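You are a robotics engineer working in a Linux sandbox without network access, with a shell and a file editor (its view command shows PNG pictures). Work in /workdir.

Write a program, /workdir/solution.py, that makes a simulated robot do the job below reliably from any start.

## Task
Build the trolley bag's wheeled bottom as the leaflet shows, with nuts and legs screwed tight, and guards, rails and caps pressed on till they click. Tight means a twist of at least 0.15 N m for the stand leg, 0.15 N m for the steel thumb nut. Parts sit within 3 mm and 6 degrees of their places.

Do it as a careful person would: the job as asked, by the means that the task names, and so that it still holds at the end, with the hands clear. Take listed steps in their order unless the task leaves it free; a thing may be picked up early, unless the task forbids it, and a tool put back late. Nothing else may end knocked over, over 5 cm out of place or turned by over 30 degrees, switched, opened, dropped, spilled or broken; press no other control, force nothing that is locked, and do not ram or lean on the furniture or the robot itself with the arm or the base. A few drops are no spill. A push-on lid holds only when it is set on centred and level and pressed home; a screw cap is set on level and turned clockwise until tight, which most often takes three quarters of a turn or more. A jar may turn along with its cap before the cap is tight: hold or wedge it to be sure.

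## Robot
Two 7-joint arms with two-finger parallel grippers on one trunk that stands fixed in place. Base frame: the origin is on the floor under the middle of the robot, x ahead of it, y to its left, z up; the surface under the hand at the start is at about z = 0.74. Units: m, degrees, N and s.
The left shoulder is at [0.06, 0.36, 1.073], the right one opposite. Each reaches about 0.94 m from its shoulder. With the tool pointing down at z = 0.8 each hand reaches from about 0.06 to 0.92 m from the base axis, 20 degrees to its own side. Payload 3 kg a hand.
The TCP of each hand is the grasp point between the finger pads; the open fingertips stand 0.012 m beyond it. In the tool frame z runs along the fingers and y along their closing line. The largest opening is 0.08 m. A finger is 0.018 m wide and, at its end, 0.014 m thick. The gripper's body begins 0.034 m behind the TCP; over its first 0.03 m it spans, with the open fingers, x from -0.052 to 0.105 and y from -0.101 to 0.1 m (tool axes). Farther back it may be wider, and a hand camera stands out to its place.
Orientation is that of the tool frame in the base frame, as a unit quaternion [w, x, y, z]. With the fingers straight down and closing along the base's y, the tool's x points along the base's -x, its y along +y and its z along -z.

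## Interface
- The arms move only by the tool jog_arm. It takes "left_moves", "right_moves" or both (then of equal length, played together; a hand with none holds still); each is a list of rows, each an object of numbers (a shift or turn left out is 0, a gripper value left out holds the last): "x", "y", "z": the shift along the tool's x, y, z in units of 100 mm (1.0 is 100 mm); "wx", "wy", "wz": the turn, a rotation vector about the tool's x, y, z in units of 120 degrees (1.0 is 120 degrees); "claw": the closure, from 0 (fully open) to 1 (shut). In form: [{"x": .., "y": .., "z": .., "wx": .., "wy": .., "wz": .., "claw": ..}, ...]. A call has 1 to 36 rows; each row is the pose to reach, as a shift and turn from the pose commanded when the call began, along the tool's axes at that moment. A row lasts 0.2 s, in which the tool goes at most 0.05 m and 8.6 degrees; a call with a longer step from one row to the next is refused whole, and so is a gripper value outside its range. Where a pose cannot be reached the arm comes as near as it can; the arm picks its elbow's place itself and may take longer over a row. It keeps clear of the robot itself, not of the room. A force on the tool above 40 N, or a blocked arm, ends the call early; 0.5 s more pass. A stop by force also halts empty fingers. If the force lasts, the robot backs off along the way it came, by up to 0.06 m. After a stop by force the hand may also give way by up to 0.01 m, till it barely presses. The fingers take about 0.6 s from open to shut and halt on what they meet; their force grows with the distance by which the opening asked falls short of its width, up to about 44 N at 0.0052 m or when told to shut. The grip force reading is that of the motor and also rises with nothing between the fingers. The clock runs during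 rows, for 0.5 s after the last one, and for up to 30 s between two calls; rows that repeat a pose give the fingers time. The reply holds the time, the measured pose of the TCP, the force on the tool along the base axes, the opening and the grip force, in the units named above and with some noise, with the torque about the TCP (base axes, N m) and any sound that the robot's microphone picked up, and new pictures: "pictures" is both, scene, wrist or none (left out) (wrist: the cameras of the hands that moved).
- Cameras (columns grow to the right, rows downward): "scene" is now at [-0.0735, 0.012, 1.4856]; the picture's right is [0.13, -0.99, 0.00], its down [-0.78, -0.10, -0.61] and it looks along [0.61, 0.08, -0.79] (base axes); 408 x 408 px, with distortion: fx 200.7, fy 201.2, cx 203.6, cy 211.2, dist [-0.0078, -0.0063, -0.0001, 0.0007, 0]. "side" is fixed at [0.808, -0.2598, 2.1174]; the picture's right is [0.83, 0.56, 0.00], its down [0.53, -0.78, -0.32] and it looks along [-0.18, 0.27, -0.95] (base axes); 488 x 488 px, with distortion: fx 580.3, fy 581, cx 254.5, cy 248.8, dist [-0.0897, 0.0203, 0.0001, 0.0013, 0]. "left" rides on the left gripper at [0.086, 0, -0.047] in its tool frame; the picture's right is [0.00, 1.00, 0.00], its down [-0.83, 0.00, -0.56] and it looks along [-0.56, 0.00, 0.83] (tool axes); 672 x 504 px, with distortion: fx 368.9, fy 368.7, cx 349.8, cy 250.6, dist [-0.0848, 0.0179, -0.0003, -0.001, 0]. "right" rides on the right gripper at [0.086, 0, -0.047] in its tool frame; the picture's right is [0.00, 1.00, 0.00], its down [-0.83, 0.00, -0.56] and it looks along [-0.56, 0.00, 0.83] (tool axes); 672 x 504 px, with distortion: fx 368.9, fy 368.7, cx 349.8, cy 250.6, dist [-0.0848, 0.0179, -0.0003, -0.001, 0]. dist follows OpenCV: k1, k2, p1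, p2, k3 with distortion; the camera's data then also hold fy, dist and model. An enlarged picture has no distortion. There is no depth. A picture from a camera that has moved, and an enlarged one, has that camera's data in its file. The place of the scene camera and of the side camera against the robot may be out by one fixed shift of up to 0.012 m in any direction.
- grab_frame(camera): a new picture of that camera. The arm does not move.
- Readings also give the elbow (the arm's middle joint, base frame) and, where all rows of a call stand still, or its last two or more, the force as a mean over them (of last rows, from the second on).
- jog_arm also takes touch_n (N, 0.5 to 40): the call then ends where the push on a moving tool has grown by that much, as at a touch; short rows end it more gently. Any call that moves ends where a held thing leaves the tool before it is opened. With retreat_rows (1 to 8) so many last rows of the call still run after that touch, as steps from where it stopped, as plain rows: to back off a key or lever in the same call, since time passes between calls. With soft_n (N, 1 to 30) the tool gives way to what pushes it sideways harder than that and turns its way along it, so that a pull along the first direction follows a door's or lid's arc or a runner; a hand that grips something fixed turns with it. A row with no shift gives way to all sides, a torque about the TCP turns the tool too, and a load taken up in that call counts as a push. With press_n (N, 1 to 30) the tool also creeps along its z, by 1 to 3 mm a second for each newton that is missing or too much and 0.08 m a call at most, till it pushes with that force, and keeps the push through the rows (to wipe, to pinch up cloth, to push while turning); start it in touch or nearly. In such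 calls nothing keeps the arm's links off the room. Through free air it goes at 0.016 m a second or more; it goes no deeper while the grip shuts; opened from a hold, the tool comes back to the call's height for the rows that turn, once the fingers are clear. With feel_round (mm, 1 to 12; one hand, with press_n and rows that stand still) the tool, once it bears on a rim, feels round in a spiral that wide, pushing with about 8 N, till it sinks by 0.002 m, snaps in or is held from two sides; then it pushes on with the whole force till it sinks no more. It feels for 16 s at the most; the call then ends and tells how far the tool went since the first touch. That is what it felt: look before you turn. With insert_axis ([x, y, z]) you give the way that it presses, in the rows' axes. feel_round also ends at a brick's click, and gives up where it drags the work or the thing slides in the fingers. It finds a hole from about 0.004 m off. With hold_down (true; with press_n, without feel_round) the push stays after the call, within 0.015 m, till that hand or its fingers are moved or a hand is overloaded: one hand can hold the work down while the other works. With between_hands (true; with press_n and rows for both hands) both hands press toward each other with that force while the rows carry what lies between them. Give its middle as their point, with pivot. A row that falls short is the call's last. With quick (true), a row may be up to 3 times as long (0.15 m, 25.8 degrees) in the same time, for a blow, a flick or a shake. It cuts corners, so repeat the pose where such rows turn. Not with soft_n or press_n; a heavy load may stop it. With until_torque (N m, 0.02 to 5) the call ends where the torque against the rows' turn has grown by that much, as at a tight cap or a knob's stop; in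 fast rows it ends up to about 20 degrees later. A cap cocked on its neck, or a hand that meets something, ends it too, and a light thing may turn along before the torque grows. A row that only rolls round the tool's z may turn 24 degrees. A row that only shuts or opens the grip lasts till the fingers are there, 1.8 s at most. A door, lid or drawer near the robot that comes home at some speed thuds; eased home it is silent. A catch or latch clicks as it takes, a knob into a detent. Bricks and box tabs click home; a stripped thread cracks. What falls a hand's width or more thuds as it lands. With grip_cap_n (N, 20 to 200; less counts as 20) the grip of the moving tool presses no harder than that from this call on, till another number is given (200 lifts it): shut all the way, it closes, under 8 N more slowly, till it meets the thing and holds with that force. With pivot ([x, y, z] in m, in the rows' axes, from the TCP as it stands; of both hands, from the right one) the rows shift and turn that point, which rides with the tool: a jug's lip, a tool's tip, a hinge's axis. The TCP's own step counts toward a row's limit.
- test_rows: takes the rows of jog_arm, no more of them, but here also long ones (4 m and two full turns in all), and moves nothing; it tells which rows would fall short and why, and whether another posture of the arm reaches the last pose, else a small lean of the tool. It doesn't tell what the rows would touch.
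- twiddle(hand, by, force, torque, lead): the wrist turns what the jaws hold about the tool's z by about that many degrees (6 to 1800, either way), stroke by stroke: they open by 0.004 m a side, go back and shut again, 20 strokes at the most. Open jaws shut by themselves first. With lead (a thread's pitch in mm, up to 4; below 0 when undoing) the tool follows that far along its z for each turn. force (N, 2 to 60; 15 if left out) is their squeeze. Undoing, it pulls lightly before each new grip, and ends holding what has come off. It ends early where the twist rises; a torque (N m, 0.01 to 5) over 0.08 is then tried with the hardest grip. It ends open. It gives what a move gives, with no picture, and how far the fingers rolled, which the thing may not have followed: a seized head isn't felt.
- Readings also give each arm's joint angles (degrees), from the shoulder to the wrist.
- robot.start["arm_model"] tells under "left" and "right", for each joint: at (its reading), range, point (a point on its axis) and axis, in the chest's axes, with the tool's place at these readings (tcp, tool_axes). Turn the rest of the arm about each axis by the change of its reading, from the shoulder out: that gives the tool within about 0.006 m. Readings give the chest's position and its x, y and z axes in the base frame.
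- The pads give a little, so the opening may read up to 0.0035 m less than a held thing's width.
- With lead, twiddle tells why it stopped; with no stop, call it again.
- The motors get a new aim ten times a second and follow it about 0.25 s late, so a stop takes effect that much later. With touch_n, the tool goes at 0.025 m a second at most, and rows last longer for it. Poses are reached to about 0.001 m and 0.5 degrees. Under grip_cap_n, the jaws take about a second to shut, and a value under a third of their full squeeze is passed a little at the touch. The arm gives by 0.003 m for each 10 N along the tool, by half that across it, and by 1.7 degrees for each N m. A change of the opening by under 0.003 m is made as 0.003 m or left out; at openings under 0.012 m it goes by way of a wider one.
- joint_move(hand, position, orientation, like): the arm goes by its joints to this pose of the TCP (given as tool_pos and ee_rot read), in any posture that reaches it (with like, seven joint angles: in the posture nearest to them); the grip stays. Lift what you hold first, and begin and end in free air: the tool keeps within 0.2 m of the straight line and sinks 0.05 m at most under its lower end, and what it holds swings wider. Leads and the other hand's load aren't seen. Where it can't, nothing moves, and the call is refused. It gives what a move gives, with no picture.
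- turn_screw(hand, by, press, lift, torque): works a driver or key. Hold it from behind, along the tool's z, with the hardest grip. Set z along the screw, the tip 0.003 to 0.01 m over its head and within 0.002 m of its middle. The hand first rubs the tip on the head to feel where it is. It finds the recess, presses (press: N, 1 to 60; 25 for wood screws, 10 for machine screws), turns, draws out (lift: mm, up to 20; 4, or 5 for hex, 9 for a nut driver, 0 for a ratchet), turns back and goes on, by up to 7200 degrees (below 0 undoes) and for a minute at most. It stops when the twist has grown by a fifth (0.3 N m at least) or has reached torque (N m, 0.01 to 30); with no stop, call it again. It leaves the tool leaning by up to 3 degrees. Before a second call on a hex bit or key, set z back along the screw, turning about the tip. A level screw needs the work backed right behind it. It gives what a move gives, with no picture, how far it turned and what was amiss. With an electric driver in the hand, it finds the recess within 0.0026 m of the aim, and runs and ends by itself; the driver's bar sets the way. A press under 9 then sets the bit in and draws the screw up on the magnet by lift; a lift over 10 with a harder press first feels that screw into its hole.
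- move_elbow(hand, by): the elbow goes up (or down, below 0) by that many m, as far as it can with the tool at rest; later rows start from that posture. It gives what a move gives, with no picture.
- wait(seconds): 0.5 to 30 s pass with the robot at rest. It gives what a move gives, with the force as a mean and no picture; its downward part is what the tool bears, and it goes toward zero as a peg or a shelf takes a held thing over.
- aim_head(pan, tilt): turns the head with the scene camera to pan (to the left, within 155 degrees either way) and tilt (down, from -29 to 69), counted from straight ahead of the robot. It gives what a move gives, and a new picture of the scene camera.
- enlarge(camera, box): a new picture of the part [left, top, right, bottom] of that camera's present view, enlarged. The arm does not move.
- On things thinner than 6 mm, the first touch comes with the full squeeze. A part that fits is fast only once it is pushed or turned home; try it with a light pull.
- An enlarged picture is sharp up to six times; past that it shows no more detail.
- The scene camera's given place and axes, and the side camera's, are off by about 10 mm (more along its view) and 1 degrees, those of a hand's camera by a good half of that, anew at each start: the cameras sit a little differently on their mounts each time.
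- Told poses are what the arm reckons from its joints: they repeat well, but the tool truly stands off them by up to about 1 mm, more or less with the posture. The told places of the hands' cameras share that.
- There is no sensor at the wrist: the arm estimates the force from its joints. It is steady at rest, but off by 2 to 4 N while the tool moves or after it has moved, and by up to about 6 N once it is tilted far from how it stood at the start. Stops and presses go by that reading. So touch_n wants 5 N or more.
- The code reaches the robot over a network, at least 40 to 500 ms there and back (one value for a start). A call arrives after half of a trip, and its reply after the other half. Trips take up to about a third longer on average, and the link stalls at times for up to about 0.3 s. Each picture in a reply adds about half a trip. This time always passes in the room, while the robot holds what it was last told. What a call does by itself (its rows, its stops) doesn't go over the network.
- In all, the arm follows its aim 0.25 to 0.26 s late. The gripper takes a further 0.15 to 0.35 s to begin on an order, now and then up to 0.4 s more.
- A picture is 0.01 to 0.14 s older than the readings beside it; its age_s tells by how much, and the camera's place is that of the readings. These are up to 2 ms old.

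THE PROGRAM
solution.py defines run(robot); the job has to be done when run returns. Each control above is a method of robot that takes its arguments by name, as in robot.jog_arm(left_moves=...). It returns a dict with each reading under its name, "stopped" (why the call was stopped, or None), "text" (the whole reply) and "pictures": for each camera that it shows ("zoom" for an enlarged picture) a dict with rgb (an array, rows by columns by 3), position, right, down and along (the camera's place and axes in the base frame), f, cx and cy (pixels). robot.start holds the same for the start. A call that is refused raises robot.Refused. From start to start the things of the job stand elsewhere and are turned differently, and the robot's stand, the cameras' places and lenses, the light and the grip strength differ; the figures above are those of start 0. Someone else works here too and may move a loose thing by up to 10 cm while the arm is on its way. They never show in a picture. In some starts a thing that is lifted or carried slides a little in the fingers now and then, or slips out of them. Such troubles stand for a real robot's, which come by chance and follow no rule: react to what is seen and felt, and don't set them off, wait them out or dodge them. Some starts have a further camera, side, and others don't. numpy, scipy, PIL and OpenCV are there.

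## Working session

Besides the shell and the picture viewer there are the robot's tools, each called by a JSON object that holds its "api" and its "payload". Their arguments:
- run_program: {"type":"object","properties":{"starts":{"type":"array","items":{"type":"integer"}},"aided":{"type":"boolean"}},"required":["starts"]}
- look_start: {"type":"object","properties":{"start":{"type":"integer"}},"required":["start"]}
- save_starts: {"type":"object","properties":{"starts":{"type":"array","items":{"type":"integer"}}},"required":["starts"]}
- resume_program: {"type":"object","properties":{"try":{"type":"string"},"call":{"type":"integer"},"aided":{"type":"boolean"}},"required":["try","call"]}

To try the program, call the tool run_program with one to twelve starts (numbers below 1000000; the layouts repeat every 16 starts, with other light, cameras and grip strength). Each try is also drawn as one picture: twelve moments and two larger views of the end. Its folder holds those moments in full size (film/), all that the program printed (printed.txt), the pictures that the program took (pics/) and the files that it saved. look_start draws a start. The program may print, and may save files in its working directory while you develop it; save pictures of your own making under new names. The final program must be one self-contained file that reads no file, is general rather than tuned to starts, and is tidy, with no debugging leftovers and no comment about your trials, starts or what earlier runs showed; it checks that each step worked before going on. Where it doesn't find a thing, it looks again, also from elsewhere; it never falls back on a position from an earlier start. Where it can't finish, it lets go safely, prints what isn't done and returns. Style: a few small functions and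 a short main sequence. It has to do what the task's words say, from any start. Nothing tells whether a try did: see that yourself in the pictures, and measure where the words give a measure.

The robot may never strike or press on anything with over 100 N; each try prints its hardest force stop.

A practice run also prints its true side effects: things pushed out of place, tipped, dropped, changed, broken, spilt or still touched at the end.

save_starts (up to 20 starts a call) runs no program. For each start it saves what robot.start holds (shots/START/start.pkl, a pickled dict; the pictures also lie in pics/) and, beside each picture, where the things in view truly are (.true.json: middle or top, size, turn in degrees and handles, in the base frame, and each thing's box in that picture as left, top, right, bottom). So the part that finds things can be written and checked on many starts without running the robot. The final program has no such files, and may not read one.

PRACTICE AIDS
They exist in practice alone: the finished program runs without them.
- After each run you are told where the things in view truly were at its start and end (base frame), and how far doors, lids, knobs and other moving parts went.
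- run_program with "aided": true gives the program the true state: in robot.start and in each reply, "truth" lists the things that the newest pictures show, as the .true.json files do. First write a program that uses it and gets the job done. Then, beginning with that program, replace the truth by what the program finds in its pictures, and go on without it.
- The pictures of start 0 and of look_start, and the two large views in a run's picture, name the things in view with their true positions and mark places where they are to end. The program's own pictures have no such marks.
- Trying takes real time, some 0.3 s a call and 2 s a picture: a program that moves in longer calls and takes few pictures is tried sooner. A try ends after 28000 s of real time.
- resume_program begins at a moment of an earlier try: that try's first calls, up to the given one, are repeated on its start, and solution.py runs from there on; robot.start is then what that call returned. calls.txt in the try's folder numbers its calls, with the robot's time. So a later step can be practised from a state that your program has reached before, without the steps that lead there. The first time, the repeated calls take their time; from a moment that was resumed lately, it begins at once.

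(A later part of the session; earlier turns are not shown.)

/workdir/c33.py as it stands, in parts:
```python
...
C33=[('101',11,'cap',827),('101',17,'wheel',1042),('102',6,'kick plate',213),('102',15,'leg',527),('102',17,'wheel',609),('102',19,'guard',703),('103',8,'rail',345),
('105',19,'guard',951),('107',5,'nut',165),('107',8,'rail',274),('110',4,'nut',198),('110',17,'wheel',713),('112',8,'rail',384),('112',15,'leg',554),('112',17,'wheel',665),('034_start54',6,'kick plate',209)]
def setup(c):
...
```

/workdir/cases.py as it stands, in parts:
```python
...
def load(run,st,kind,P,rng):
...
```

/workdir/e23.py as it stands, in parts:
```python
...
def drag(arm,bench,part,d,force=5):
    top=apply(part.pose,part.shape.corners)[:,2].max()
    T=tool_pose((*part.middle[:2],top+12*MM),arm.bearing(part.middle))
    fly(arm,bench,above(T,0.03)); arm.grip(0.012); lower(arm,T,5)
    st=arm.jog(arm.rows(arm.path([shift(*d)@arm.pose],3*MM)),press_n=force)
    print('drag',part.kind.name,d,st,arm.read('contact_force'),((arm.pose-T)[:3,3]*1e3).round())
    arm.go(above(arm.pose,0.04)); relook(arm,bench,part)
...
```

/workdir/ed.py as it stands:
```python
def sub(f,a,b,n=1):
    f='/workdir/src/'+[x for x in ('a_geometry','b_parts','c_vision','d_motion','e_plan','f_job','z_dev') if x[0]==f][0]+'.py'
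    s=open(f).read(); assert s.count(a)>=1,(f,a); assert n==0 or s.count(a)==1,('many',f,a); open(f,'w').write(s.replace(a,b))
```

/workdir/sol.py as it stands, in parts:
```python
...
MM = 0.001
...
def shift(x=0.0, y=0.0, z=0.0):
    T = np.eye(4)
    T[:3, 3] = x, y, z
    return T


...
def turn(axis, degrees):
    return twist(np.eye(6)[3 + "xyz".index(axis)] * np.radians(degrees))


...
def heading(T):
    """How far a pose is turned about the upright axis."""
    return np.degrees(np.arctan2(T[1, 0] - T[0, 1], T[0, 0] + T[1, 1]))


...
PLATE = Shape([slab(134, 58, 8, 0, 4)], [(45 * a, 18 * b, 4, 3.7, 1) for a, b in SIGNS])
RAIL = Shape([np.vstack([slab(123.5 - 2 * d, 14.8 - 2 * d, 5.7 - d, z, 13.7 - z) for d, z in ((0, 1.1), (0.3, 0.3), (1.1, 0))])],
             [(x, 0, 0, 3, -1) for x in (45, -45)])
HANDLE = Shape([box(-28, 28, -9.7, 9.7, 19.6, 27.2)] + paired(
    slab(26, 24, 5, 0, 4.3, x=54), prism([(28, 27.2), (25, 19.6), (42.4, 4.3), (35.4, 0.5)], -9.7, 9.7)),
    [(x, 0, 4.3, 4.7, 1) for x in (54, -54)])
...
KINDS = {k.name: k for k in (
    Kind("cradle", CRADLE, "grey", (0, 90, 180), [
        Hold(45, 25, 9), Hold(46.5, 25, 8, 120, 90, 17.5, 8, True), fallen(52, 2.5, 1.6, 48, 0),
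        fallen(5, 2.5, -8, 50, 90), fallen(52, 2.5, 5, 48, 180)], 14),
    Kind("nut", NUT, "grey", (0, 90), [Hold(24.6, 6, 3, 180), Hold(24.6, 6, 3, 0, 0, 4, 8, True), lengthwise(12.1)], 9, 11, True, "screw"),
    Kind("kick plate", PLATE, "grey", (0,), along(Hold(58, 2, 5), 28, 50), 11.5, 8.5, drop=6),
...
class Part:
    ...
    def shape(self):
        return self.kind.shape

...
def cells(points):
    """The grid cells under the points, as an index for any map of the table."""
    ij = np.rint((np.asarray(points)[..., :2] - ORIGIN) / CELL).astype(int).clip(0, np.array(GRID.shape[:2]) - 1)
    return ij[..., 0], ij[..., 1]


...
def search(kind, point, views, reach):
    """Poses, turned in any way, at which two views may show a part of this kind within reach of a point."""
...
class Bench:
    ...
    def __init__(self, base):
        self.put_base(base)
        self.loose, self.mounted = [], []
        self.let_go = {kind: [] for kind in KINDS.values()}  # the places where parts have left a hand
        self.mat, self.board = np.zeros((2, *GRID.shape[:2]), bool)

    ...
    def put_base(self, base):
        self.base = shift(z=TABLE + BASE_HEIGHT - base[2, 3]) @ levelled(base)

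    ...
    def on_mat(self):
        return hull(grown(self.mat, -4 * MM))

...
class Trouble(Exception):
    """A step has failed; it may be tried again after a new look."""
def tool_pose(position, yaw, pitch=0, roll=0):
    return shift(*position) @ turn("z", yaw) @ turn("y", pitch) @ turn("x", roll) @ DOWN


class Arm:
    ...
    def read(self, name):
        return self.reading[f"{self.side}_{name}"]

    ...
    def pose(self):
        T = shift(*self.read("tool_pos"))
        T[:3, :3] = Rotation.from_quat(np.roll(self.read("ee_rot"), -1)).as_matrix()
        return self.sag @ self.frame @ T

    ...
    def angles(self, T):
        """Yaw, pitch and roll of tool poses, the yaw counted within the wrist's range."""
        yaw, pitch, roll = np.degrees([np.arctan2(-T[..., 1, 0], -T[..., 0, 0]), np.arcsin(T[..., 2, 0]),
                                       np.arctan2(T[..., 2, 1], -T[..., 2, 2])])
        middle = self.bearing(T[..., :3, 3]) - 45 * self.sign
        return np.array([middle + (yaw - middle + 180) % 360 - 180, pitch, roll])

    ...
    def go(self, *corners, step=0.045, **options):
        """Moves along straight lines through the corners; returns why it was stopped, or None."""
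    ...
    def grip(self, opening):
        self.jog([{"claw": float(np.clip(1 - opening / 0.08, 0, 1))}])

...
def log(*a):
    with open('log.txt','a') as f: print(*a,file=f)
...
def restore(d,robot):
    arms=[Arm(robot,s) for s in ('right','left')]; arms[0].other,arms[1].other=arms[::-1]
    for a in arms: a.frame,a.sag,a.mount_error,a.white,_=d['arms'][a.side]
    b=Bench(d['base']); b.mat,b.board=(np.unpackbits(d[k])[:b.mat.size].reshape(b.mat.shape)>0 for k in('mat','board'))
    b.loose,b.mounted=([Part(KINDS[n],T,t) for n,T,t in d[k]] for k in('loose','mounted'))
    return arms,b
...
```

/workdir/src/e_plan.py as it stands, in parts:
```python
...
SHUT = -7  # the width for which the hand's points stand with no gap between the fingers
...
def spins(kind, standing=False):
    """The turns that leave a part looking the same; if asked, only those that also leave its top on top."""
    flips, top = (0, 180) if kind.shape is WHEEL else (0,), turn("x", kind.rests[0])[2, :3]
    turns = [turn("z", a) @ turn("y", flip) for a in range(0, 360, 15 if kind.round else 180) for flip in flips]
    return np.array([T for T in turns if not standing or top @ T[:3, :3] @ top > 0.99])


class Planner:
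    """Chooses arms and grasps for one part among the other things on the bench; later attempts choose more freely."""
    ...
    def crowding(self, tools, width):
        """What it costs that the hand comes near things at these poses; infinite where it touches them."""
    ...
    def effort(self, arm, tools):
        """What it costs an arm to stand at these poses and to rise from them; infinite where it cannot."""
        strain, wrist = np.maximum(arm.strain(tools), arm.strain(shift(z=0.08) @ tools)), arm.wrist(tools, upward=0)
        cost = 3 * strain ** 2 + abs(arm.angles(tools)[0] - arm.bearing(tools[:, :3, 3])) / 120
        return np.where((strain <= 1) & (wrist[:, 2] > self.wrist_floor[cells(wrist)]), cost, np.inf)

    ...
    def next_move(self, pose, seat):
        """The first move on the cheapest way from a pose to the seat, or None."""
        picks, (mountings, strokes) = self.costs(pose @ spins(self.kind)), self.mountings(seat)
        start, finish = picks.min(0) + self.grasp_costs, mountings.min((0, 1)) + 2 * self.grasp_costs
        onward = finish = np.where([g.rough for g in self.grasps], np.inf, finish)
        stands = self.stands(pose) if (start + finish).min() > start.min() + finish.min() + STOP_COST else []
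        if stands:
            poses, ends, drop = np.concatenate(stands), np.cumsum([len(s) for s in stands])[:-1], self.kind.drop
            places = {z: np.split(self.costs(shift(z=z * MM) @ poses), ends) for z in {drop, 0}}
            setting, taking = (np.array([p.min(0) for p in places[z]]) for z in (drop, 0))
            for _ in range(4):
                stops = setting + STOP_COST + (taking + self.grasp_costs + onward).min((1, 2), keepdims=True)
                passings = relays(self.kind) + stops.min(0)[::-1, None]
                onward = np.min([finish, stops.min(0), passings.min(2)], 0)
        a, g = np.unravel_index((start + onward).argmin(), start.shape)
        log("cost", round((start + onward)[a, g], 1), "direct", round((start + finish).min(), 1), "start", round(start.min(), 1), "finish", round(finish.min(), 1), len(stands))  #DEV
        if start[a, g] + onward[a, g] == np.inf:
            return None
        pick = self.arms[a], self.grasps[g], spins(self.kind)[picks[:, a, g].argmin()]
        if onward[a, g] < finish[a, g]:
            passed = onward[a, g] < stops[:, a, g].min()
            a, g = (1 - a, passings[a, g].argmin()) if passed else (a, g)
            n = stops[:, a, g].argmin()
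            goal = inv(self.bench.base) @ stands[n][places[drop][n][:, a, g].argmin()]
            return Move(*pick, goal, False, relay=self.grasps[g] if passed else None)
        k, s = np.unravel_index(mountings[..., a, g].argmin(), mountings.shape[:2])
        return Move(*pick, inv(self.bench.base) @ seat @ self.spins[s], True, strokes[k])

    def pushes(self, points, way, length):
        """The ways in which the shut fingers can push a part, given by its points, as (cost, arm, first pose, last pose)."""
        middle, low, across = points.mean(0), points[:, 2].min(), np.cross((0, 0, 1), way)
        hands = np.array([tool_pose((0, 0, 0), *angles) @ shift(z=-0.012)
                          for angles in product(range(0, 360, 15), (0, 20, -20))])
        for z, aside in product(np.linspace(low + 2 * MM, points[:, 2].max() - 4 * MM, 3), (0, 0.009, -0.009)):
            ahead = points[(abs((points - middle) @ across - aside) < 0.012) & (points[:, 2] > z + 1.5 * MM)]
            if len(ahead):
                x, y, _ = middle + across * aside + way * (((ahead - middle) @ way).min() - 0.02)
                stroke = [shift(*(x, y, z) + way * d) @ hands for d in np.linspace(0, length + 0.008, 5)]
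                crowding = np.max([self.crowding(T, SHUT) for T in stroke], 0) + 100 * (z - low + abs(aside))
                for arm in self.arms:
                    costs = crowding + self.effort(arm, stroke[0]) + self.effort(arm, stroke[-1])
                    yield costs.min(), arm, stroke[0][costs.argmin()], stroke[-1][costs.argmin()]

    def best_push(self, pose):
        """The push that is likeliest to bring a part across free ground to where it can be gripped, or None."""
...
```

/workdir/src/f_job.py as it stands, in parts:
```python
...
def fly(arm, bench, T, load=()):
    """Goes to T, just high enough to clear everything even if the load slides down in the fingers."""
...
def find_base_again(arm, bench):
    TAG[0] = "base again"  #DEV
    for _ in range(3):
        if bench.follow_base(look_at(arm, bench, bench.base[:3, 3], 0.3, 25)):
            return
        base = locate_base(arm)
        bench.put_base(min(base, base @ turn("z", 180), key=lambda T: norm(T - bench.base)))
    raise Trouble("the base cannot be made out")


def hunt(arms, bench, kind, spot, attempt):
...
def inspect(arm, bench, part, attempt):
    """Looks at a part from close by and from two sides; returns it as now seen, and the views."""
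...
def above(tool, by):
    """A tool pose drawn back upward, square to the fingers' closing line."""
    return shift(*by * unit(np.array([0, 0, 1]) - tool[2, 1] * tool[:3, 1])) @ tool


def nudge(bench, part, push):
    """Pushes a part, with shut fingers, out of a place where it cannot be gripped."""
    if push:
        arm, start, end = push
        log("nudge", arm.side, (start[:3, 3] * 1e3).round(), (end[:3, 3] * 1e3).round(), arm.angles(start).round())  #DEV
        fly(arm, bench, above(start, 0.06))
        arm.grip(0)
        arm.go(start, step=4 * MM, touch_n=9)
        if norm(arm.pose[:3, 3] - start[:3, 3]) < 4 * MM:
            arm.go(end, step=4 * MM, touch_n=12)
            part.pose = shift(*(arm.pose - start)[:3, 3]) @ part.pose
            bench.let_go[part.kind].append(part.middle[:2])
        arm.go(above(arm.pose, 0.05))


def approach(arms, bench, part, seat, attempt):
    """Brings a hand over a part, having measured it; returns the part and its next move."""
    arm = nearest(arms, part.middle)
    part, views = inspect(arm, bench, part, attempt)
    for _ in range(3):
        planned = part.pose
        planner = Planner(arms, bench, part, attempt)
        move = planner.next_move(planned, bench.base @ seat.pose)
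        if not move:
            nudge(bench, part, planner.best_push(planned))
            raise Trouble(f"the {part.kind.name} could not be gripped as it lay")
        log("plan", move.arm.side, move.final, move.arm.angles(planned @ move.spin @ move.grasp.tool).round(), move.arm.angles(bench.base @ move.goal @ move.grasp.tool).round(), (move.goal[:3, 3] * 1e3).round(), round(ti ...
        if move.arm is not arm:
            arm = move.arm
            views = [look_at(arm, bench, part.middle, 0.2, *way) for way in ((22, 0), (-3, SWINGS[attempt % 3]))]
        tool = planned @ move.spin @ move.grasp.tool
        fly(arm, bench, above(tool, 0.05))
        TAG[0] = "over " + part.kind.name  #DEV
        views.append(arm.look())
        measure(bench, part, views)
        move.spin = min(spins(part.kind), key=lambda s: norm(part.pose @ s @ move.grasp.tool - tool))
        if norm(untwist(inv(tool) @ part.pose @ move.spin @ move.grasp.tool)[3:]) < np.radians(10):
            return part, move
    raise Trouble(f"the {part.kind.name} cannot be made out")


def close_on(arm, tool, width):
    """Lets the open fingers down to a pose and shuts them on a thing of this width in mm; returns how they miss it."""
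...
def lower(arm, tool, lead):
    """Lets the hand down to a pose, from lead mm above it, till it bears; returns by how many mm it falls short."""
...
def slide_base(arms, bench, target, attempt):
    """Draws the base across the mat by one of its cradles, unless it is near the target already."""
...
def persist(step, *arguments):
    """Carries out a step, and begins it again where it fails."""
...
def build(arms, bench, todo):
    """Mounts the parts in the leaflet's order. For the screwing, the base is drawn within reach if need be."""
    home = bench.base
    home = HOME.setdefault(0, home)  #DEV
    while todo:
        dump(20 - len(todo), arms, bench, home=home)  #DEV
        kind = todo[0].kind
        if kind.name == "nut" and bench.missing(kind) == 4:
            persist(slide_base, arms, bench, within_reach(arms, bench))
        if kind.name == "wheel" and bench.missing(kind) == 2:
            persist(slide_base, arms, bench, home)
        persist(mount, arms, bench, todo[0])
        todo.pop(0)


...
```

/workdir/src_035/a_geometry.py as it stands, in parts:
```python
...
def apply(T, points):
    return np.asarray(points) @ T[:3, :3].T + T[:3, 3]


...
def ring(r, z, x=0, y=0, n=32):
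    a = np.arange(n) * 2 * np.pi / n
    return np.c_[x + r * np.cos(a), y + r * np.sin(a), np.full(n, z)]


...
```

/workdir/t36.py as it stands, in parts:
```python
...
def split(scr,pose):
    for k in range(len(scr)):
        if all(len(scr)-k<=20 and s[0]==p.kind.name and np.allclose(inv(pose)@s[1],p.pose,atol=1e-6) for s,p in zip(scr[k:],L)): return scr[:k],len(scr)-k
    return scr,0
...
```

View /workdir/v/a.png

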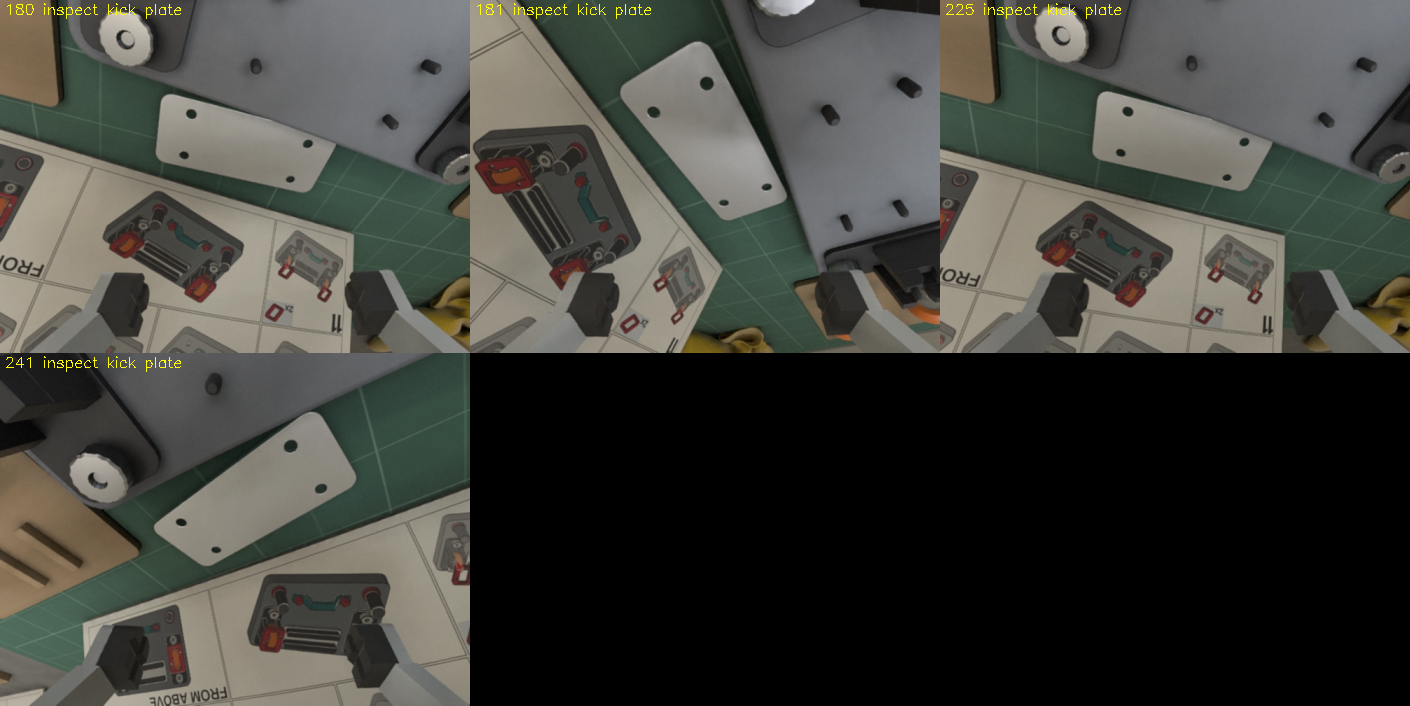

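```bash
cd /workdir && grep -n "LEAFLET_SLOPE" src/*.py | head -2; cat > t80.py <<'EOF'
import re,glob,sys,collections,numpy as np
names='cr cr nut nut nut nut plate rail rail handle cap cap col col leg leg wh wh gu gu'.split()
n=0; C=collections.Counter()
for f in sorted(glob.glob('runs/0[23]*/log.txt')):
    if f[5:8] in ('033','036','037','038'): continue
    L=open(f).read().split('\n'); st=0
    if not any(l.startswith('STATE 0') for l in L): continue
    n+=1
    for i,l in enumerate(L):
        if l.startswith('STATE'): st=int(l.split()[1])
        if l.startswith('taken'): t0=L[i-1].split()[1]; p0=re.search(r'\[([^\]]*)\]',L[i-1]).group(1)
        if 'left the tool' in l:
            C[names[st]]+=1
            nxt=next((x for x in L[i:] if x.startswith('measure')),'')
            print(f[5:16],names[st],round(float(l.split()[1])-float(t0),1),'s rows',l.split()[3],re.search(r'row (\d+)',l).group(1),np.array(p0.split(),float).round(),np.array(re.search(r'\[([^\]]*)\]',l).group(1).split(),float).round(),nxt[8:60])
print(n,C)
EOF
python3 t80.py
```

```text
src/c_vision.py:10:LEAFLET_SLOPE = 1.75
src/c_vision.py:553:        heights = self.ground() + clutter * (LEAFLET_SLOPE * (depth - 8 * MM)).clip(0.02, 0.3)
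021_start6/ plate 3.1 s rows 10 6 [ 844. -182.  767.] [793. -68. 851.] kick plate [820.1 -73.2 752.8] 9.1 9.1 [0.86, 0.86] 
022_start17 cap 1.6 s rows 18 1 [ 544. -419.  761.] [ 543. -419.  783.] cap [ 498.3 -261.9  753.6] 0.0 0.7 [0.88, 0.77] [247
022_start18 nut 5.3 s rows 15 15 [ 378. -409.  754.] [ 360. -560. 1000.] nut [ 536.8 -412.6  744.3] 0.0 7.3 [0.8, 0.73] [331]
022_start21 cr 3.3 s rows 15 4 [733. 536. 776.] [719. 478. 865.] cradle [731.2 534.6 772.1] 0.0 0.2 [0.65, 0.66] [111
022_start21 cr 3.5 s rows 15 7 [731. 534. 775.] [689. 345. 865.] cradle [704.5 419.6 771.8] 0.0 0.2 [0.71, 0.7] [1234
022_start25 nut 5.4 s rows 16 15 [ 492. -365.  754.] [468. 162. 849.] nut [471.9  96.3 773.9] 0.0 1.1 [0.7, 0.73] [262]
024_start39 nut 3.3 s rows 16 7 [ 482. -222.  764.] [565. -60. 868.] nut [ 552.9 -316.2  744.8] 0.0 6.9 [0.81, 0.65] [245
024_start41 plate 1.5 s rows 16 1 [ 594. -210.  765.] [ 595. -210.  790.] kick plate [ 595.6 -184.9  757.6] 0.0 0.2 [0.96, 0.9
025_start17 gu 4.3 s rows 14 12 [617. 243. 762.] [ 655. -123.  877.] guard [636.  -66.3 781.9] 16.0 16.0 [0.9, 0.88] [135
025_start19 nut 2.0 s rows 15 1 [ 472. -306.  762.] [ 472. -306.  788.] nut [ 473.4 -305.6  752.3] 0.0 6.7 [0.78, 0.61] [267
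025_start21 nut 3.4 s rows 10 6 [525.  26. 782.] [610. 147. 866.] nut [ 551.4 -318.   744.4] 0.0 7.4 [0.81, 0.7] [313]
025_start21 nut 3.9 s rows 12 10 [572.  97. 781.] [569. 204. 855.] nut [ 492.4 -318.7  744.3] 0.0 7.3 [0.8, 0.7] [306]
025_start21 nut 3.5 s rows 9 6 [573. 177. 784.] [621.  91. 860.] nut [ 590.6 -261.1  752.4] 0.0 6.9 [0.79, 0.67] [293
025_start21 plate 3.3 s rows 10 4 [ 696. -135.  764.] [687. -79. 863.] kick plate [ 698.1 -134.9  757.3] 0.0 0.2 [0.9, 0.92
025_start21 leg 3.3 s rows 12 5 [443.  20. 780.] [461.  18. 860.] leg [415.   43.9 753.2] 93.7 93.7 [0.65, 0.6] [256, 
034_start48 cr 2.9 s rows 8 5 [673. 419. 782.] [652. 339. 871.] cradle [678.1 420.7 772.2] 0.0 0.74 [0.8, 0.74]
034_start51 cr 2.7 s rows 15 5 [689. 449. 776.] [685. 394. 867.] cradle [806.9 337.4 769.6] 8.0 0.45 [0.45, 0.45]
034_start51 nut 5.3 s rows 19 18 [ 704. -348.  762.] [620. 129. 859.] nut [626.5  88.  772. ] 0.0 0.62 [0.78, 0.62]
034_start51 nut 3.3 s rows 12 8 [ 478. -404.  754.] [ 591. -233.  864.] nut [ 544.1 -341.6  752.3] 0.0 0.63 [0.8, 0.63]
034_start52 plate 1.6 s rows 10 1 [ 744. -334.  764.] [ 745. -334.  790.] kick plate [ 744.6 -334.1  757.5] 0.0 0.84 [0.84, 0.
034_start54 plate 4.0 s rows 16 10 [ 844. -133.  767.] [728.  23. 864.] kick plate [793.8 -31.2 759.5] 24.0 0.86 [0.89, 0.86
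035_start60 nut 3.4 s rows 15 6 [ 737. -418.  753.] [ 705. -331.  858.] nut [ 719.5 -369.5  752.5] 0.0 0.7 [0.78, 0.7]
035_start60 leg 2.1 s rows 16 1 [474. 274. 764.] [474. 274. 788.] leg [493.3 271.6 761.5] 93.7 0.78 [0.78, 0.81]
035_start60 leg 2.2 s rows 7 1 [492. 271. 765.] [493. 272. 794.] leg [503.1 269.  761.1] 93.8 0.76 [0.76, 0.8]
035_start63 nut 2.4 s rows 18 4 [ 527. -409.  755.] [ 528. -406.  866.] nut [ 740.1 -391.3  750. ] 20.5 0.67 [0.69, 0.67]
035_start63 gu 3.1 s rows 9 7 [583. 324. 761.] [640. 194. 878.] guard [612.3 254.1 755.8] 4.5 0.83 [0.83, 0.91]
035_start73 cr 3.0 s rows 8 4 [565. 369. 776.] [547. 296. 864.] cradle [564.4 365.3 772. ] 0.0 0.73 [0.77, 0.73]
039_start65 plate 4.2 s rows 10 9 [ 744. -333.  765.] [698. -90. 852.] kick plate [ 781.5 -117.8  741.3] 0.0 0.77 [0.82, 0.
039_start66 nut 4.6 s rows 15 14 [ 509. -336.  762.] [616. 125. 863.] nut [570.4  90.3 774.9] 16.2 0.68 [0.8, 0.68]
039_start67 nut 2.8 s rows 11 4 [ 477. -402.  754.] [ 510. -329.  855.] nut [ 425.8 -391.9  744.5] 0.0 0.69 [0.77, 0.69]
039_start77 cr 2.9 s rows 16 5 [716. 359. 776.] [708. 272. 879.] cradle [717.2 362.8 772.4] 0.0 0.74 [0.77, 0.74]
039_start78 cr 3.1 s rows 16 6 [705. 335. 775.] [663. 166. 879.] cradle [677.1 239.6 772.5] 0.0 0.74 [0.74, 0.74]
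039_start79 nut 1.8 s rows 16 1 [ 477. -419.  754.] [ 477. -419.  784.] nut [650.  -89.9 816.7] 55.4 0.2 [0.2, 0.43]
76 Counter({'nut': 14, 'cr': 7, 'plate': 6, 'leg': 3, 'gu': 2, 'cap': 1})
```

```bash
cd /workdir && cat rs2.py; cat e0.py | cut -c1-200 | tail -30; cat build.py; grep -n "" runs/039_start65/calls.txt | sed -n 1,3p
```

```text
# rs2.py run:state ... -> one solution that picks its state by robot.start time; prints call numbers (at first 'no way')
import sys,pickle,os,re
T={}
for a in sys.argv[1:]:
    run,st,*pat=a.split(':'); pat=pat[0] if pat else 'no way'; L=open(f'runs/{run}/log.txt').read().split(f'STATE {st} ')[1].split('\n'); t=0
    for l in L:
        if l.startswith('   . '): t=float(l.split()[1])
        if pat in l: break
    calls=[l.split() for l in open(f'runs/{run}/calls.txt')]
    n=max(int(c[0]) for c in calls if float(c[1])<=t+0.051); T[t]=(run,int(st)); print(run,n)
open('e0.py','w').write(f'''
def run(robot):
    T={T}; run,st=T[min(T,key=lambda t:abs(t-robot.start['time_s']))]
    d=_pk.load(open(f'/workdir/runs/{{run}}/state_{{st}}.pkl','rb')); arms,bench=restore(d,robot); HOME[0]=d.get('home',bench.base)
    class Todo(list):
        def __bool__(self): return len(self)>19-st
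    todo=Todo(leaflet()[st:]); arms[0].park(); arms[1].park(); find_base_again(arms[0],bench); build(arms,bench,todo)
    for arm in arms: arm.park()
''')
os.system('python3 build.py e0.py')

def run(robot):
    T={1930.2: ('034_start54', 6), 3778.2: ('033_start102', 15), 2386.9: ('033_start107', 8), 4889.1: ('033_start102', 19)}; run,st=T[min(T,key=lambda t:abs(t-robot.start['time_s']))]
    d=_pk.load(open(f'/workdir/runs/{run}/state_{st}.pkl','rb')); arms,bench=restore(d,robot); HOME[0]=d.get('home',bench.base)
    class Todo(list):
        def __bool__(self): return len(self)>19-st
    todo=Todo(leaflet()[st:]); arms[0].park(); arms[1].park(); find_base_again(arms[0],bench); build(arms,bench,todo)
    for arm in arms: arm.park()
import glob,sys,re
final='final' in sys.argv
names=sorted(glob.glob('/workdir/src/[a-y]_*.py'))+([] if final else sorted(glob.glob('/workdir/src/z_*.py')))
text=''.join(open(f).read() for f in names)
extra=[a for a in sys.argv[1:] if a.endswith('.py')]
if final: text=''.join(l for l in text.splitlines(True) if '#DEV' not in l).rstrip()+'\n'
else: open('/workdir/sol.py','w').write(text)
for e in extra: text+=open(e).read()
open('/workdir/solution.py','w').write(text)
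1:1 3.1 s jog_arm
2:2 5.4 s jog_arm
3:3 5.6 s grab_frame
```

```bash
cd /workdir && python3 rs2.py "039_start65:6:cost inf" && cat > e22.py <<'EOF'

def run(robot):
    d=_pk.load(open('/workdir/runs/039_start65/state_6.pkl','rb')); arms,bench=restore(d,robot); arm=arms[0]
    kind=KINDS['kick plate']
    bench.loose=[p for p in bench.loose if p.kind is not kind]
    part=Part(kind,shift(.7815,-.1178,.7393)@turn('z',-87)); bench.loose.append(part)
    part,_=inspect(arm,bench,part,0); print(part.middle,heading(part.pose))
    for force,dy,gap in ((4,0.02,0),(8,-0.02,0),(8,0.02,0.06),(14,-0.02,0.06)):
        top=part.middle+(0,0,2*MM)
        T=tool_pose(top,0)@shift(z=-0.012)
        fly(arm,bench,above(T,0.06)); arm.grip(gap)
        arm.go(above(T,0.004)); arm.go(above(T,-0.003),step=1.5*MM,touch_n=6)
        a=arm.pose
        arm.go(shift(y=dy)@arm.pose,step=3*MM,press_n=force)
        b=arm.pose; f=arm.read('contact_force')
        arm.go(above(arm.pose,0.05)); m=part.middle
        part.pose=shift(y=dy/2)@part.pose
        part,_=inspect(arm,bench,part,0); print(force,gap,'hand',((b-a)[:3,3]*1e3).round(1),'z',round(a[2,3]*1e3,1),f,'part',((part.middle-m)*1e3).round(1),heading(part.pose))
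EOF
python3 build.py e22.py
```

```text
039_start65 896
```

{"api": "resume_program", "payload": {"try": "039_start65", "call": 896, "aided": true}}

```text
start 65: the program ran to its end; ended at 1718 s after 48 calls; force stops 0; side effects: none; picture: runs/040_start65/film.png
truly, at the start (base frame, m): wheel cradle middle [0.732, 0.34, 0.772], turned -84.0 degrees; trolley wheel middle [0.74, 0.132, 0.776], turned 4.0 degrees; red leg collar middle [0.475, 0.349, 0.751], turned -12.0 degrees; wheel cradle middle [0.725, 0.23, 0.772], turned -179.0 degrees; trolley wheel middle [0.65, 0.132, 0.776], turned 4.0 degrees; red leg collar middle [0.487, 0.252, 0.752], turned 84.0 degrees; kick plate middle [0.745, -0.335, 0.758], turned -90.0 degrees; teal grab handle middle [0.564, -0.307, 0.762], turned 81.0 degrees; steel thumb nut middle [0.634, -0.475, 0.754], turned 58.0 degrees; steel thumb nut middle [0.477, -0.515, 0.746], turned -140.0 degrees; steel thumb nut middle [0.562, -0.45, 0.754], turned -70.0 degrees; steel thumb nut middle [0.507, -0.428, 0.754], turned -115.0 degrees; red wheel guard middle [0.55, 0.339, 0.752], turned 94.0 degrees; red wheel guard middle [0.615, 0.242, 0.752], turned -55.0 degrees; stand leg middle [0.567, 0.117, 0.762], turned -101.0 degrees; stand leg middle [0.497, 0.132, 0.774], turned 90.0 degrees
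truly, at the end (base frame, m): wheel cradle middle [0.668, -0.197, 0.792], turned -93.0 degrees; trolley wheel middle [0.74, 0.132, 0.776], turned 12.0 degrees; red leg collar middle [0.475, 0.349, 0.751], turned -12.0 degrees; wheel cradle middle [0.678, 0.019, 0.792], turned -92.0 degrees; trolley wheel middle [0.65, 0.132, 0.776], turned 12.0 degrees; red leg collar middle [0.487, 0.252, 0.752], turned 84.0 degrees; kick plate middle [0.784, -0.117, 0.742], turned -88.0 degrees; teal grab handle middle [0.564, -0.307, 0.762], turned 81.0 degrees; steel thumb nut middle [0.728, 0.017, 0.779], turned 84.0 degrees; steel thumb nut middle [0.718, -0.199, 0.779], turned -65.0 degrees; steel thumb nut middle [0.628, 0.021, 0.779], turned -51.0 degrees; steel thumb nut middle [0.618, -0.194, 0.779], turned -119.0 degrees; red wheel guard middle [0.55, 0.339, 0.752], turned 94.0 degrees; red wheel guard middle [0.615, 0.242, 0.752], turned -55.0 degrees; stand leg middle [0.57, 0.117, 0.761], turned -21.0 degrees; stand leg middle [0.497, 0.132, 0.774], turned 90.0 degrees
[ 0.78129513 -0.11793335  0.74172613] -87.94456142876537
4 0 hand [ 0.4 19.6  0. ] z 756.5 [-2.3, -2.4, 4.3] part [ 0.3 18.8 -0. ] 91.9361273461465
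8 0 hand [  0.9 -17.7   0. ] z 756.6 [-1.9, 5.9, 6.8] part [  0.8 -18.9  -0.3] 91.80980290711517
8 0.06 hand [ 1.4 19.6 -0.1] z 756.6 [-2.1, -3.0, 7.7] part [ 0.8 19.8  0.1] 91.92043051821938
14 0.06 hand [  1.7 -16.2   0. ] z 756.1 [0.6, 5.1, 12.6] part [  0.6 -18.4  -0. ] 91.64357318863911
```

```bash
cd /workdir && cat > ed1.py <<'EOF'
from ed import sub
import re
s=open('src/e_plan.py').read()
s=s[:s.index('    def pushes(self')]+'''    def drags(self, part):
        """The ways in which shut fingertips on its top can drag a part to where it may be gripped.

        Each is given as (cost, arm, the tool's first pose, the shift).
        """
        points, middle = apply(part.pose, part.shape.points), part.middle
        heights, ground, mat = self.margins[0][0], self.bench.ground(), self.bench.on_mat()
        top = *middle[:2], max(middle[2], self.bench.heights()[cells(middle)])
        hands = np.array([tool_pose(top, *a) for a in product(range(0, 360, 15), (0, 20, -20))]) @ shift(z=-0.012)
        for way in np.vstack([ring(length, 0, n=16) for length in (0.02, 0.045, 0.07)]):
            steps = np.linspace(0, way, 13)
            passed = np.vstack(points + steps[:, None])
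            free = (passed[:, 2] - heights[cells(passed)]).min() > -3 * MM and mat[cells(passed)].all()
            if free and np.ptp(ground[cells(middle + steps)]) < 0.01:
                pick = (self.costs(shift(*way) @ part.pose @ spins(self.kind)) + self.grasp_costs).min()
                costs = np.max([self.crowding(shift(*step) @ hands, SHUT) for step in steps[::4]], 0)
                costs += abs(hands[:, 2, 0]) * 6 + min(pick + 30 * norm(way), 99 - 100 * norm(way)) + 3 * self.whim(())
                for arm in self.arms:
                    total = costs + self.effort(arm, hands) + self.effort(arm, shift(*way) @ hands)
                    yield total.min(), arm, hands[total.argmin()], way
'''
open('src/e_plan.py','w').write(s)
s=open('src/f_job.py').read()
a,b=s.index('def nudge('),s.index('def approach(')
s=s[:a]+'''def make_room(arms, bench, part, attempt):
    """Frees a part that cannot be gripped by dragging it; if a long one lies behind the base, that has to give way."""
    x, y, _ = apply(inv(bench.base), part.middle)
    drawn, long = shift(-0.075) @ bench.home, part.shape in (PLATE, RAIL, HANDLE)
    if long and x > 0.1 and abs(y) < 0.2 and norm((bench.base - drawn)[:2, 3]) > 0.02:
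        return slide_base(arms, bench, drawn, 0)
    drags = [drag for drag in Planner(arms, bench, part, attempt).drags(part) if drag[0] < np.inf]
    if not drags:
        raise Trouble(f"the {part.kind.name} cannot be gripped as it lies")
    _, arm, start, way = min(drags, key=lambda drag: drag[0])
    log("drag", arm.side, round(_, 1), (start[:3, 3] * 1e3).round(), (way * 1e3).round(), arm.angles(start).round())  #DEV
    fly(arm, bench, above(start, 0.06))
    arm.grip(0)
    lower(arm, start, 12)
    arm.go(shift(*way) @ arm.pose, step=4 * MM, press_n=6, insert_axis=(-arm.pose[2, :3]).tolist())
    part.pose = shift(*(arm.pose - start)[:2, 3]) @ part.pose
    bench.let_go[part.kind].append(part.middle[:2])
    arm.go(above(arm.pose, 0.05))


'''+s[b:]
open('src/f_job.py','w').write(s)
sub('f','''    for _ in range(3):
        planned = part.pose
        planner = Planner(arms, bench, part, attempt)
        move = planner.next_move(planned, bench.base @ seat.pose)
        if not move:
            nudge(bench, part, planner.best_push(planned))
            raise Trouble(f"the {part.kind.name} could not be gripped as it lay")
''','''    for _ in range(4):
        planned = part.pose
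        move = Planner(arms, bench, part, attempt).next_move(planned, bench.base @ seat.pose)
        if not move:
            make_room(arms, bench, part, attempt)
            part, views = inspect(arm, bench, part, attempt)
            continue
''')
sub('f','''    raise Trouble(f"the {part.kind.name} cannot be made out")


def close_on''','''    raise Trouble(f"there is no sure way to grip the {part.kind.name}")


def close_on''')
sub('f','''    home = bench.base
    home = HOME.setdefault(0, home)  #DEV
''','')
sub('f','arms, bench, home=home)  #DEV','arms, bench, home=bench.home)  #DEV')
sub('f','persist(slide_base, arms, bench, home)','persist(slide_base, arms, bench, bench.home)')
sub('c','''        self.put_base(base)
        self.loose, self.mounted = [], []
''','''        self.put_base(base)
        self.home = self.base
        self.loose, self.mounted = [], []
''')
sub('z','''    b.loose,b.mounted=''','''    b.home=d.get('home',b.base); b.loose,b.mounted=''')
EOF
python3 ed1.py; grep -n "^class Shape" -A3 src/a_geometry.py; python3 build.py; cat > t75.py <<'EOF'
from c33 import *
import sys,time
C33.append(('039_start65',6,'kick plate',181))
for k in map(int,sys.argv[1:]):
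    arms,b,p,seat,vs=setup(C33[abs(k)]); t=time.time()
    if k<0: b.put_base(shift(-0.075)@b.home)
    P=Planner(arms,b,p); r=sorted(P.drags(p),key=lambda d:d[0])
    print(k,p.kind.name,(p.middle*1e3).round(),len(r),round(time.time()-t))
    for c,arm,a,w in r[:3]: print('   ',round(c,1),arm.side,(a[:3,3]*1e3).round(),(w*1e3).round(),arm.angles(a).round())
EOF
python3 t75.py 16 -16 15 3 5 9
```

```text
119:class Shape:
120-    """Convex solids and circles (x, y, z, radius, facing), all in mm, with points along their edges.
121-
122-    Shiny solids take up room, but their outline is not relied on.
16 kick plate [ 782. -118.  741.] 10 5
    119.8 right [ 782. -118.  755.] [ 0. 70.  0.] [15. -0.  0.]
    120.6 right [ 782. -118.  755.] [ -0. -45.   0.] [-15.  -0.   0.]
    121.5 right [ 782. -118.  755.] [ 0. 45.  0.] [15. -0.  0.]
-16 kick plate [ 782. -118.  741.] 50 15
    54.9 right [ 782. -118.  755.] [-32.  32.   0.] [15. -0.  0.]
    55.7 right [ 782. -118.  755.] [-65.  27.   0.] [15. -0.  0.]
    55.7 right [ 782. -118.  755.] [-49.  49.   0.] [15. -0.  0.]
15 kick plate [794. -31. 759.] 46 12
    96.6 right [790. -32. 773.] [ 65. -27.   0.] [ 15. -20.   0.]
    97.0 right [790. -32. 773.] [ 32. -32.   0.] [ 15. -20.   0.]
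    97.7 right [790. -32. 773.] [ 42. -17.   0.] [ 15. -20.   0.]
3 leg [637. 189. 781.] 14 3
    1.7 left [637. 189. 807.] [ 32. -32.   0.] [-15.  -0.   0.]
    2.5 left [637. 189. 807.] [ 27. -65.   0.] [-15.  -0.   0.]
    3.6 left [637. 189. 807.] [ 17. -42.   0.] [-15.  -0.   0.]
5 guard [740. 303. 754.] 32 17
    8.1 left [738. 307. 765.] [-45.   0.   0.] [-60. -20.   0.]
    8.1 left [738. 307. 765.] [-42.  17.   0.] [-60. -20.   0.]
    8.2 left [738. 307. 765.] [-32.  32.   0.] [-60. -20.   0.]
9 rail [ 688. -108.  747.] 48 48
    9.6 right [ 688. -108.  767.] [18.  8.  0.] [ 0. -0.  0.]
    10.8 right [ 688. -108.  767.] [18. -8.  0.] [ 0. -0.  0.]
    10.8 right [ 688. -108.  767.] [ 14. -14.   0.] [ 0. -0.  0.]
```

```bash
cd /workdir && cat > ed1.py <<'EOF'
from ed import sub
sub('e','''                costs += abs(hands[:, 2, 0]) * 6 + min(pick + 30 * norm(way), 99 - 100 * norm(way)) + 3 * self.whim(())
''','''                costs += 6 * abs(hands[:, 2, 0]) + 3 * self.whim(())
                costs += min(pick + 30 * norm(way), 99 - 50 * norm(way) + 100 * way[0])
''')
EOF
grep -c "99 - 100" src/e_plan.py; python3 ed1.py; sed -i "s/; HOME\[0\]=d.get('home',bench.base)//" rs2.py; python3 rs2.py "039_start65:6:cost inf" 034_start54:6 033_start102:15 033_start107:8 033_start102:19
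```

```text
1
039_start65 896
034_start54 1116
033_start102 1849
033_start107 989
033_start102 2306
```

{"api": "resume_program", "payload": {"try": "039_start65", "call": 896, "aided": true}}

```text
start 65: the program ran to its end; ended at 1849 s after 81 calls; force stops 0; side effects: none; picture: runs/041_start65/film.png
truly, at the start (base frame, m): wheel cradle middle [0.732, 0.34, 0.772], turned -84.0 degrees; trolley wheel middle [0.74, 0.132, 0.776], turned 4.0 degrees; red leg collar middle [0.475, 0.349, 0.751], turned -12.0 degrees; wheel cradle middle [0.725, 0.23, 0.772], turned -179.0 degrees; trolley wheel middle [0.65, 0.132, 0.776], turned 4.0 degrees; red leg collar middle [0.487, 0.252, 0.752], turned 84.0 degrees; kick plate middle [0.745, -0.335, 0.758], turned -90.0 degrees; teal grab handle middle [0.564, -0.307, 0.762], turned 81.0 degrees; steel thumb nut middle [0.634, -0.475, 0.754], turned 58.0 degrees; steel thumb nut middle [0.477, -0.515, 0.746], turned -140.0 degrees; steel thumb nut middle [0.562, -0.45, 0.754], turned -70.0 degrees; steel thumb nut middle [0.507, -0.428, 0.754], turned -115.0 degrees; red wheel guard middle [0.55, 0.339, 0.752], turned 94.0 degrees; red wheel guard middle [0.615, 0.242, 0.752], turned -55.0 degrees; stand leg middle [0.567, 0.117, 0.762], turned -101.0 degrees; stand leg middle [0.497, 0.132, 0.774], turned 90.0 degrees
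truly, at the end (base frame, m): wheel cradle middle [0.588, -0.189, 0.792], turned -90.0 degrees; trolley wheel middle [0.74, 0.132, 0.776], turned 12.0 degrees; red leg collar middle [0.475, 0.349, 0.751], turned -12.0 degrees; wheel cradle middle [0.588, 0.028, 0.792], turned -90.0 degrees; trolley wheel middle [0.65, 0.132, 0.776], turned 12.0 degrees; red leg collar middle [0.487, 0.252, 0.752], turned 84.0 degrees; kick plate middle [0.614, -0.081, 0.77], turned -90.0 degrees; teal grab handle middle [0.564, -0.307, 0.762], turned 81.0 degrees; steel thumb nut middle [0.638, 0.028, 0.779], turned 87.0 degrees; steel thumb nut middle [0.638, -0.188, 0.779], turned -62.0 degrees; steel thumb nut middle [0.538, 0.028, 0.779], turned -48.0 degrees; steel thumb nut middle [0.538, -0.188, 0.779], turned -116.0 degrees; red wheel guard middle [0.55, 0.339, 0.752], turned 94.0 degrees; red wheel guard middle [0.615, 0.242, 0.752], turned -55.0 degrees; stand leg middle [0.57, 0.117, 0.761], turned -21.0 degrees; stand leg middle [0.497, 0.132, 0.774], turned 90.0 degrees
Trying again: the kick plate cannot be gripped as it lies.
```

{"api": "resume_program", "payload": {"try": "034_start54", "call": 1116, "aided": true}}

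```text
start 54: the program ran to its end; ended at 2255 s after 130 calls; force stops 0; side effects: none; picture: runs/042_start54/film.png
truly, at the start (base frame, m): wheel cradle middle [0.815, 0.508, 0.772], turned -90.0 degrees; trolley wheel middle [0.84, 0.332, 0.776], turned 2.0 degrees; red leg collar middle [0.567, 0.479, 0.752], turned 1.0 degrees; wheel cradle middle [0.885, 0.436, 0.772], turned -97.0 degrees; trolley wheel middle [0.75, 0.332, 0.776], turned 3.0 degrees; red leg collar middle [0.581, 0.583, 0.744], turned -133.0 degrees; kick plate middle [0.845, -0.135, 0.758], turned -90.0 degrees; teal grab handle middle [0.669, -0.135, 0.762], turned -90.0 degrees; steel thumb nut middle [0.85, -0.291, 0.752], turned -178.0 degrees; steel thumb nut middle [0.661, -0.318, 0.746], turned 97.0 degrees; steel thumb nut middle [0.572, -0.268, 0.754], turned 28.0 degrees; steel thumb nut middle [0.629, -0.255, 0.754], turned 90.0 degrees; red wheel guard middle [0.689, 0.531, 0.752], turned 22.0 degrees; red wheel guard middle [0.682, 0.42, 0.752], turned -90.0 degrees; stand leg middle [0.757, 0.427, 0.762], turned -72.0 degrees; stand leg middle [0.616, 0.342, 0.762], turned -55.0 degrees
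truly, at the end (base frame, m): wheel cradle middle [0.699, 0.006, 0.792], turned -91.0 degrees; trolley wheel middle [0.84, 0.332, 0.776], turned 9.0 degrees; red leg collar middle [0.567, 0.479, 0.752], turned 1.0 degrees; wheel cradle middle [0.702, 0.221, 0.792], turned -90.0 degrees; trolley wheel middle [0.75, 0.332, 0.776], turned 9.0 degrees; red leg collar middle [0.581, 0.583, 0.744], turned -133.0 degrees; kick plate middle [0.726, 0.113, 0.77], turned 89.0 degrees; teal grab handle middle [0.669, -0.135, 0.762], turned -90.0 degrees; steel thumb nut middle [0.749, 0.005, 0.779], turned 80.0 degrees; steel thumb nut middle [0.652, 0.222, 0.779], turned 119.0 degrees; steel thumb nut middle [0.752, 0.221, 0.779], turned 93.0 degrees; steel thumb nut middle [0.649, 0.006, 0.779], turned 86.0 degrees; red wheel guard middle [0.689, 0.531, 0.752], turned 22.0 degrees; red wheel guard middle [0.682, 0.42, 0.752], turned -90.0 degrees; stand leg middle [0.754, 0.426, 0.761], turned -153.0 degrees; stand leg middle [0.615, 0.341, 0.762], turned -126.0 degrees
Trying again: the kick plate is not where it was seen.
Trying again: the fingers do not get down to the part.
```

{"api": "resume_program", "payload": {"try": "033_start102", "call": 1849, "aided": true}}

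```text
start 102: the program ran to its end; ended at 4086 s after 213 calls; force stops 1, the hardest at 40 N; side effects: none; picture: runs/043_start102/film.png
truly, at the start (base frame, m): wheel cradle middle [0.815, 0.508, 0.772], turned -90.0 degrees; trolley wheel middle [0.84, 0.332, 0.776], turned 2.0 degrees; red leg collar middle [0.567, 0.479, 0.752], turned 1.0 degrees; wheel cradle middle [0.885, 0.436, 0.772], turned -97.0 degrees; trolley wheel middle [0.75, 0.332, 0.776], turned 3.0 degrees; red leg collar middle [0.581, 0.583, 0.744], turned -133.0 degrees; kick plate middle [0.845, -0.135, 0.758], turned -90.0 degrees; teal grab handle middle [0.669, -0.135, 0.762], turned -90.0 degrees; steel thumb nut middle [0.85, -0.291, 0.752], turned -178.0 degrees; steel thumb nut middle [0.661, -0.318, 0.746], turned 97.0 degrees; steel thumb nut middle [0.572, -0.268, 0.754], turned 28.0 degrees; steel thumb nut middle [0.629, -0.255, 0.754], turned 90.0 degrees; red wheel guard middle [0.689, 0.531, 0.752], turned 22.0 degrees; red wheel guard middle [0.682, 0.42, 0.752], turned -90.0 degrees; stand leg middle [0.757, 0.427, 0.762], turned -72.0 degrees; stand leg middle [0.616, 0.342, 0.762], turned -55.0 degrees
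truly, at the end (base frame, m): wheel cradle middle [0.7, 0.225, 0.792], turned -90.0 degrees; trolley wheel middle [0.802, 0.293, 0.762], turned -13.0 degrees; red leg collar middle [0.588, 0.225, 0.772], turned -30.0 degrees; wheel cradle middle [0.703, 0.01, 0.792], turned -89.0 degrees; trolley wheel middle [0.75, 0.332, 0.776], turned 180.0 degrees; red leg collar middle [0.59, 0.009, 0.772], turned 150.0 degrees; kick plate middle [0.657, 0.11, 0.77], turned 177.0 degrees; teal grab handle middle [0.607, 0.117, 0.782], turned -90.0 degrees; steel thumb nut middle [0.653, 0.01, 0.779], turned 95.0 degrees; steel thumb nut middle [0.651, 0.226, 0.779], turned 135.0 degrees; steel thumb nut middle [0.751, 0.227, 0.779], turned 79.0 degrees; steel thumb nut middle [0.753, 0.01, 0.779], turned -84.0 degrees; red wheel guard middle [0.689, 0.531, 0.752], turned 22.0 degrees; red wheel guard middle [0.682, 0.42, 0.752], turned -90.0 degrees; stand leg middle [0.59, 0.009, 0.803], turned 138.0 degrees; stand leg middle [0.588, 0.225, 0.803], turned -101.0 degrees
```

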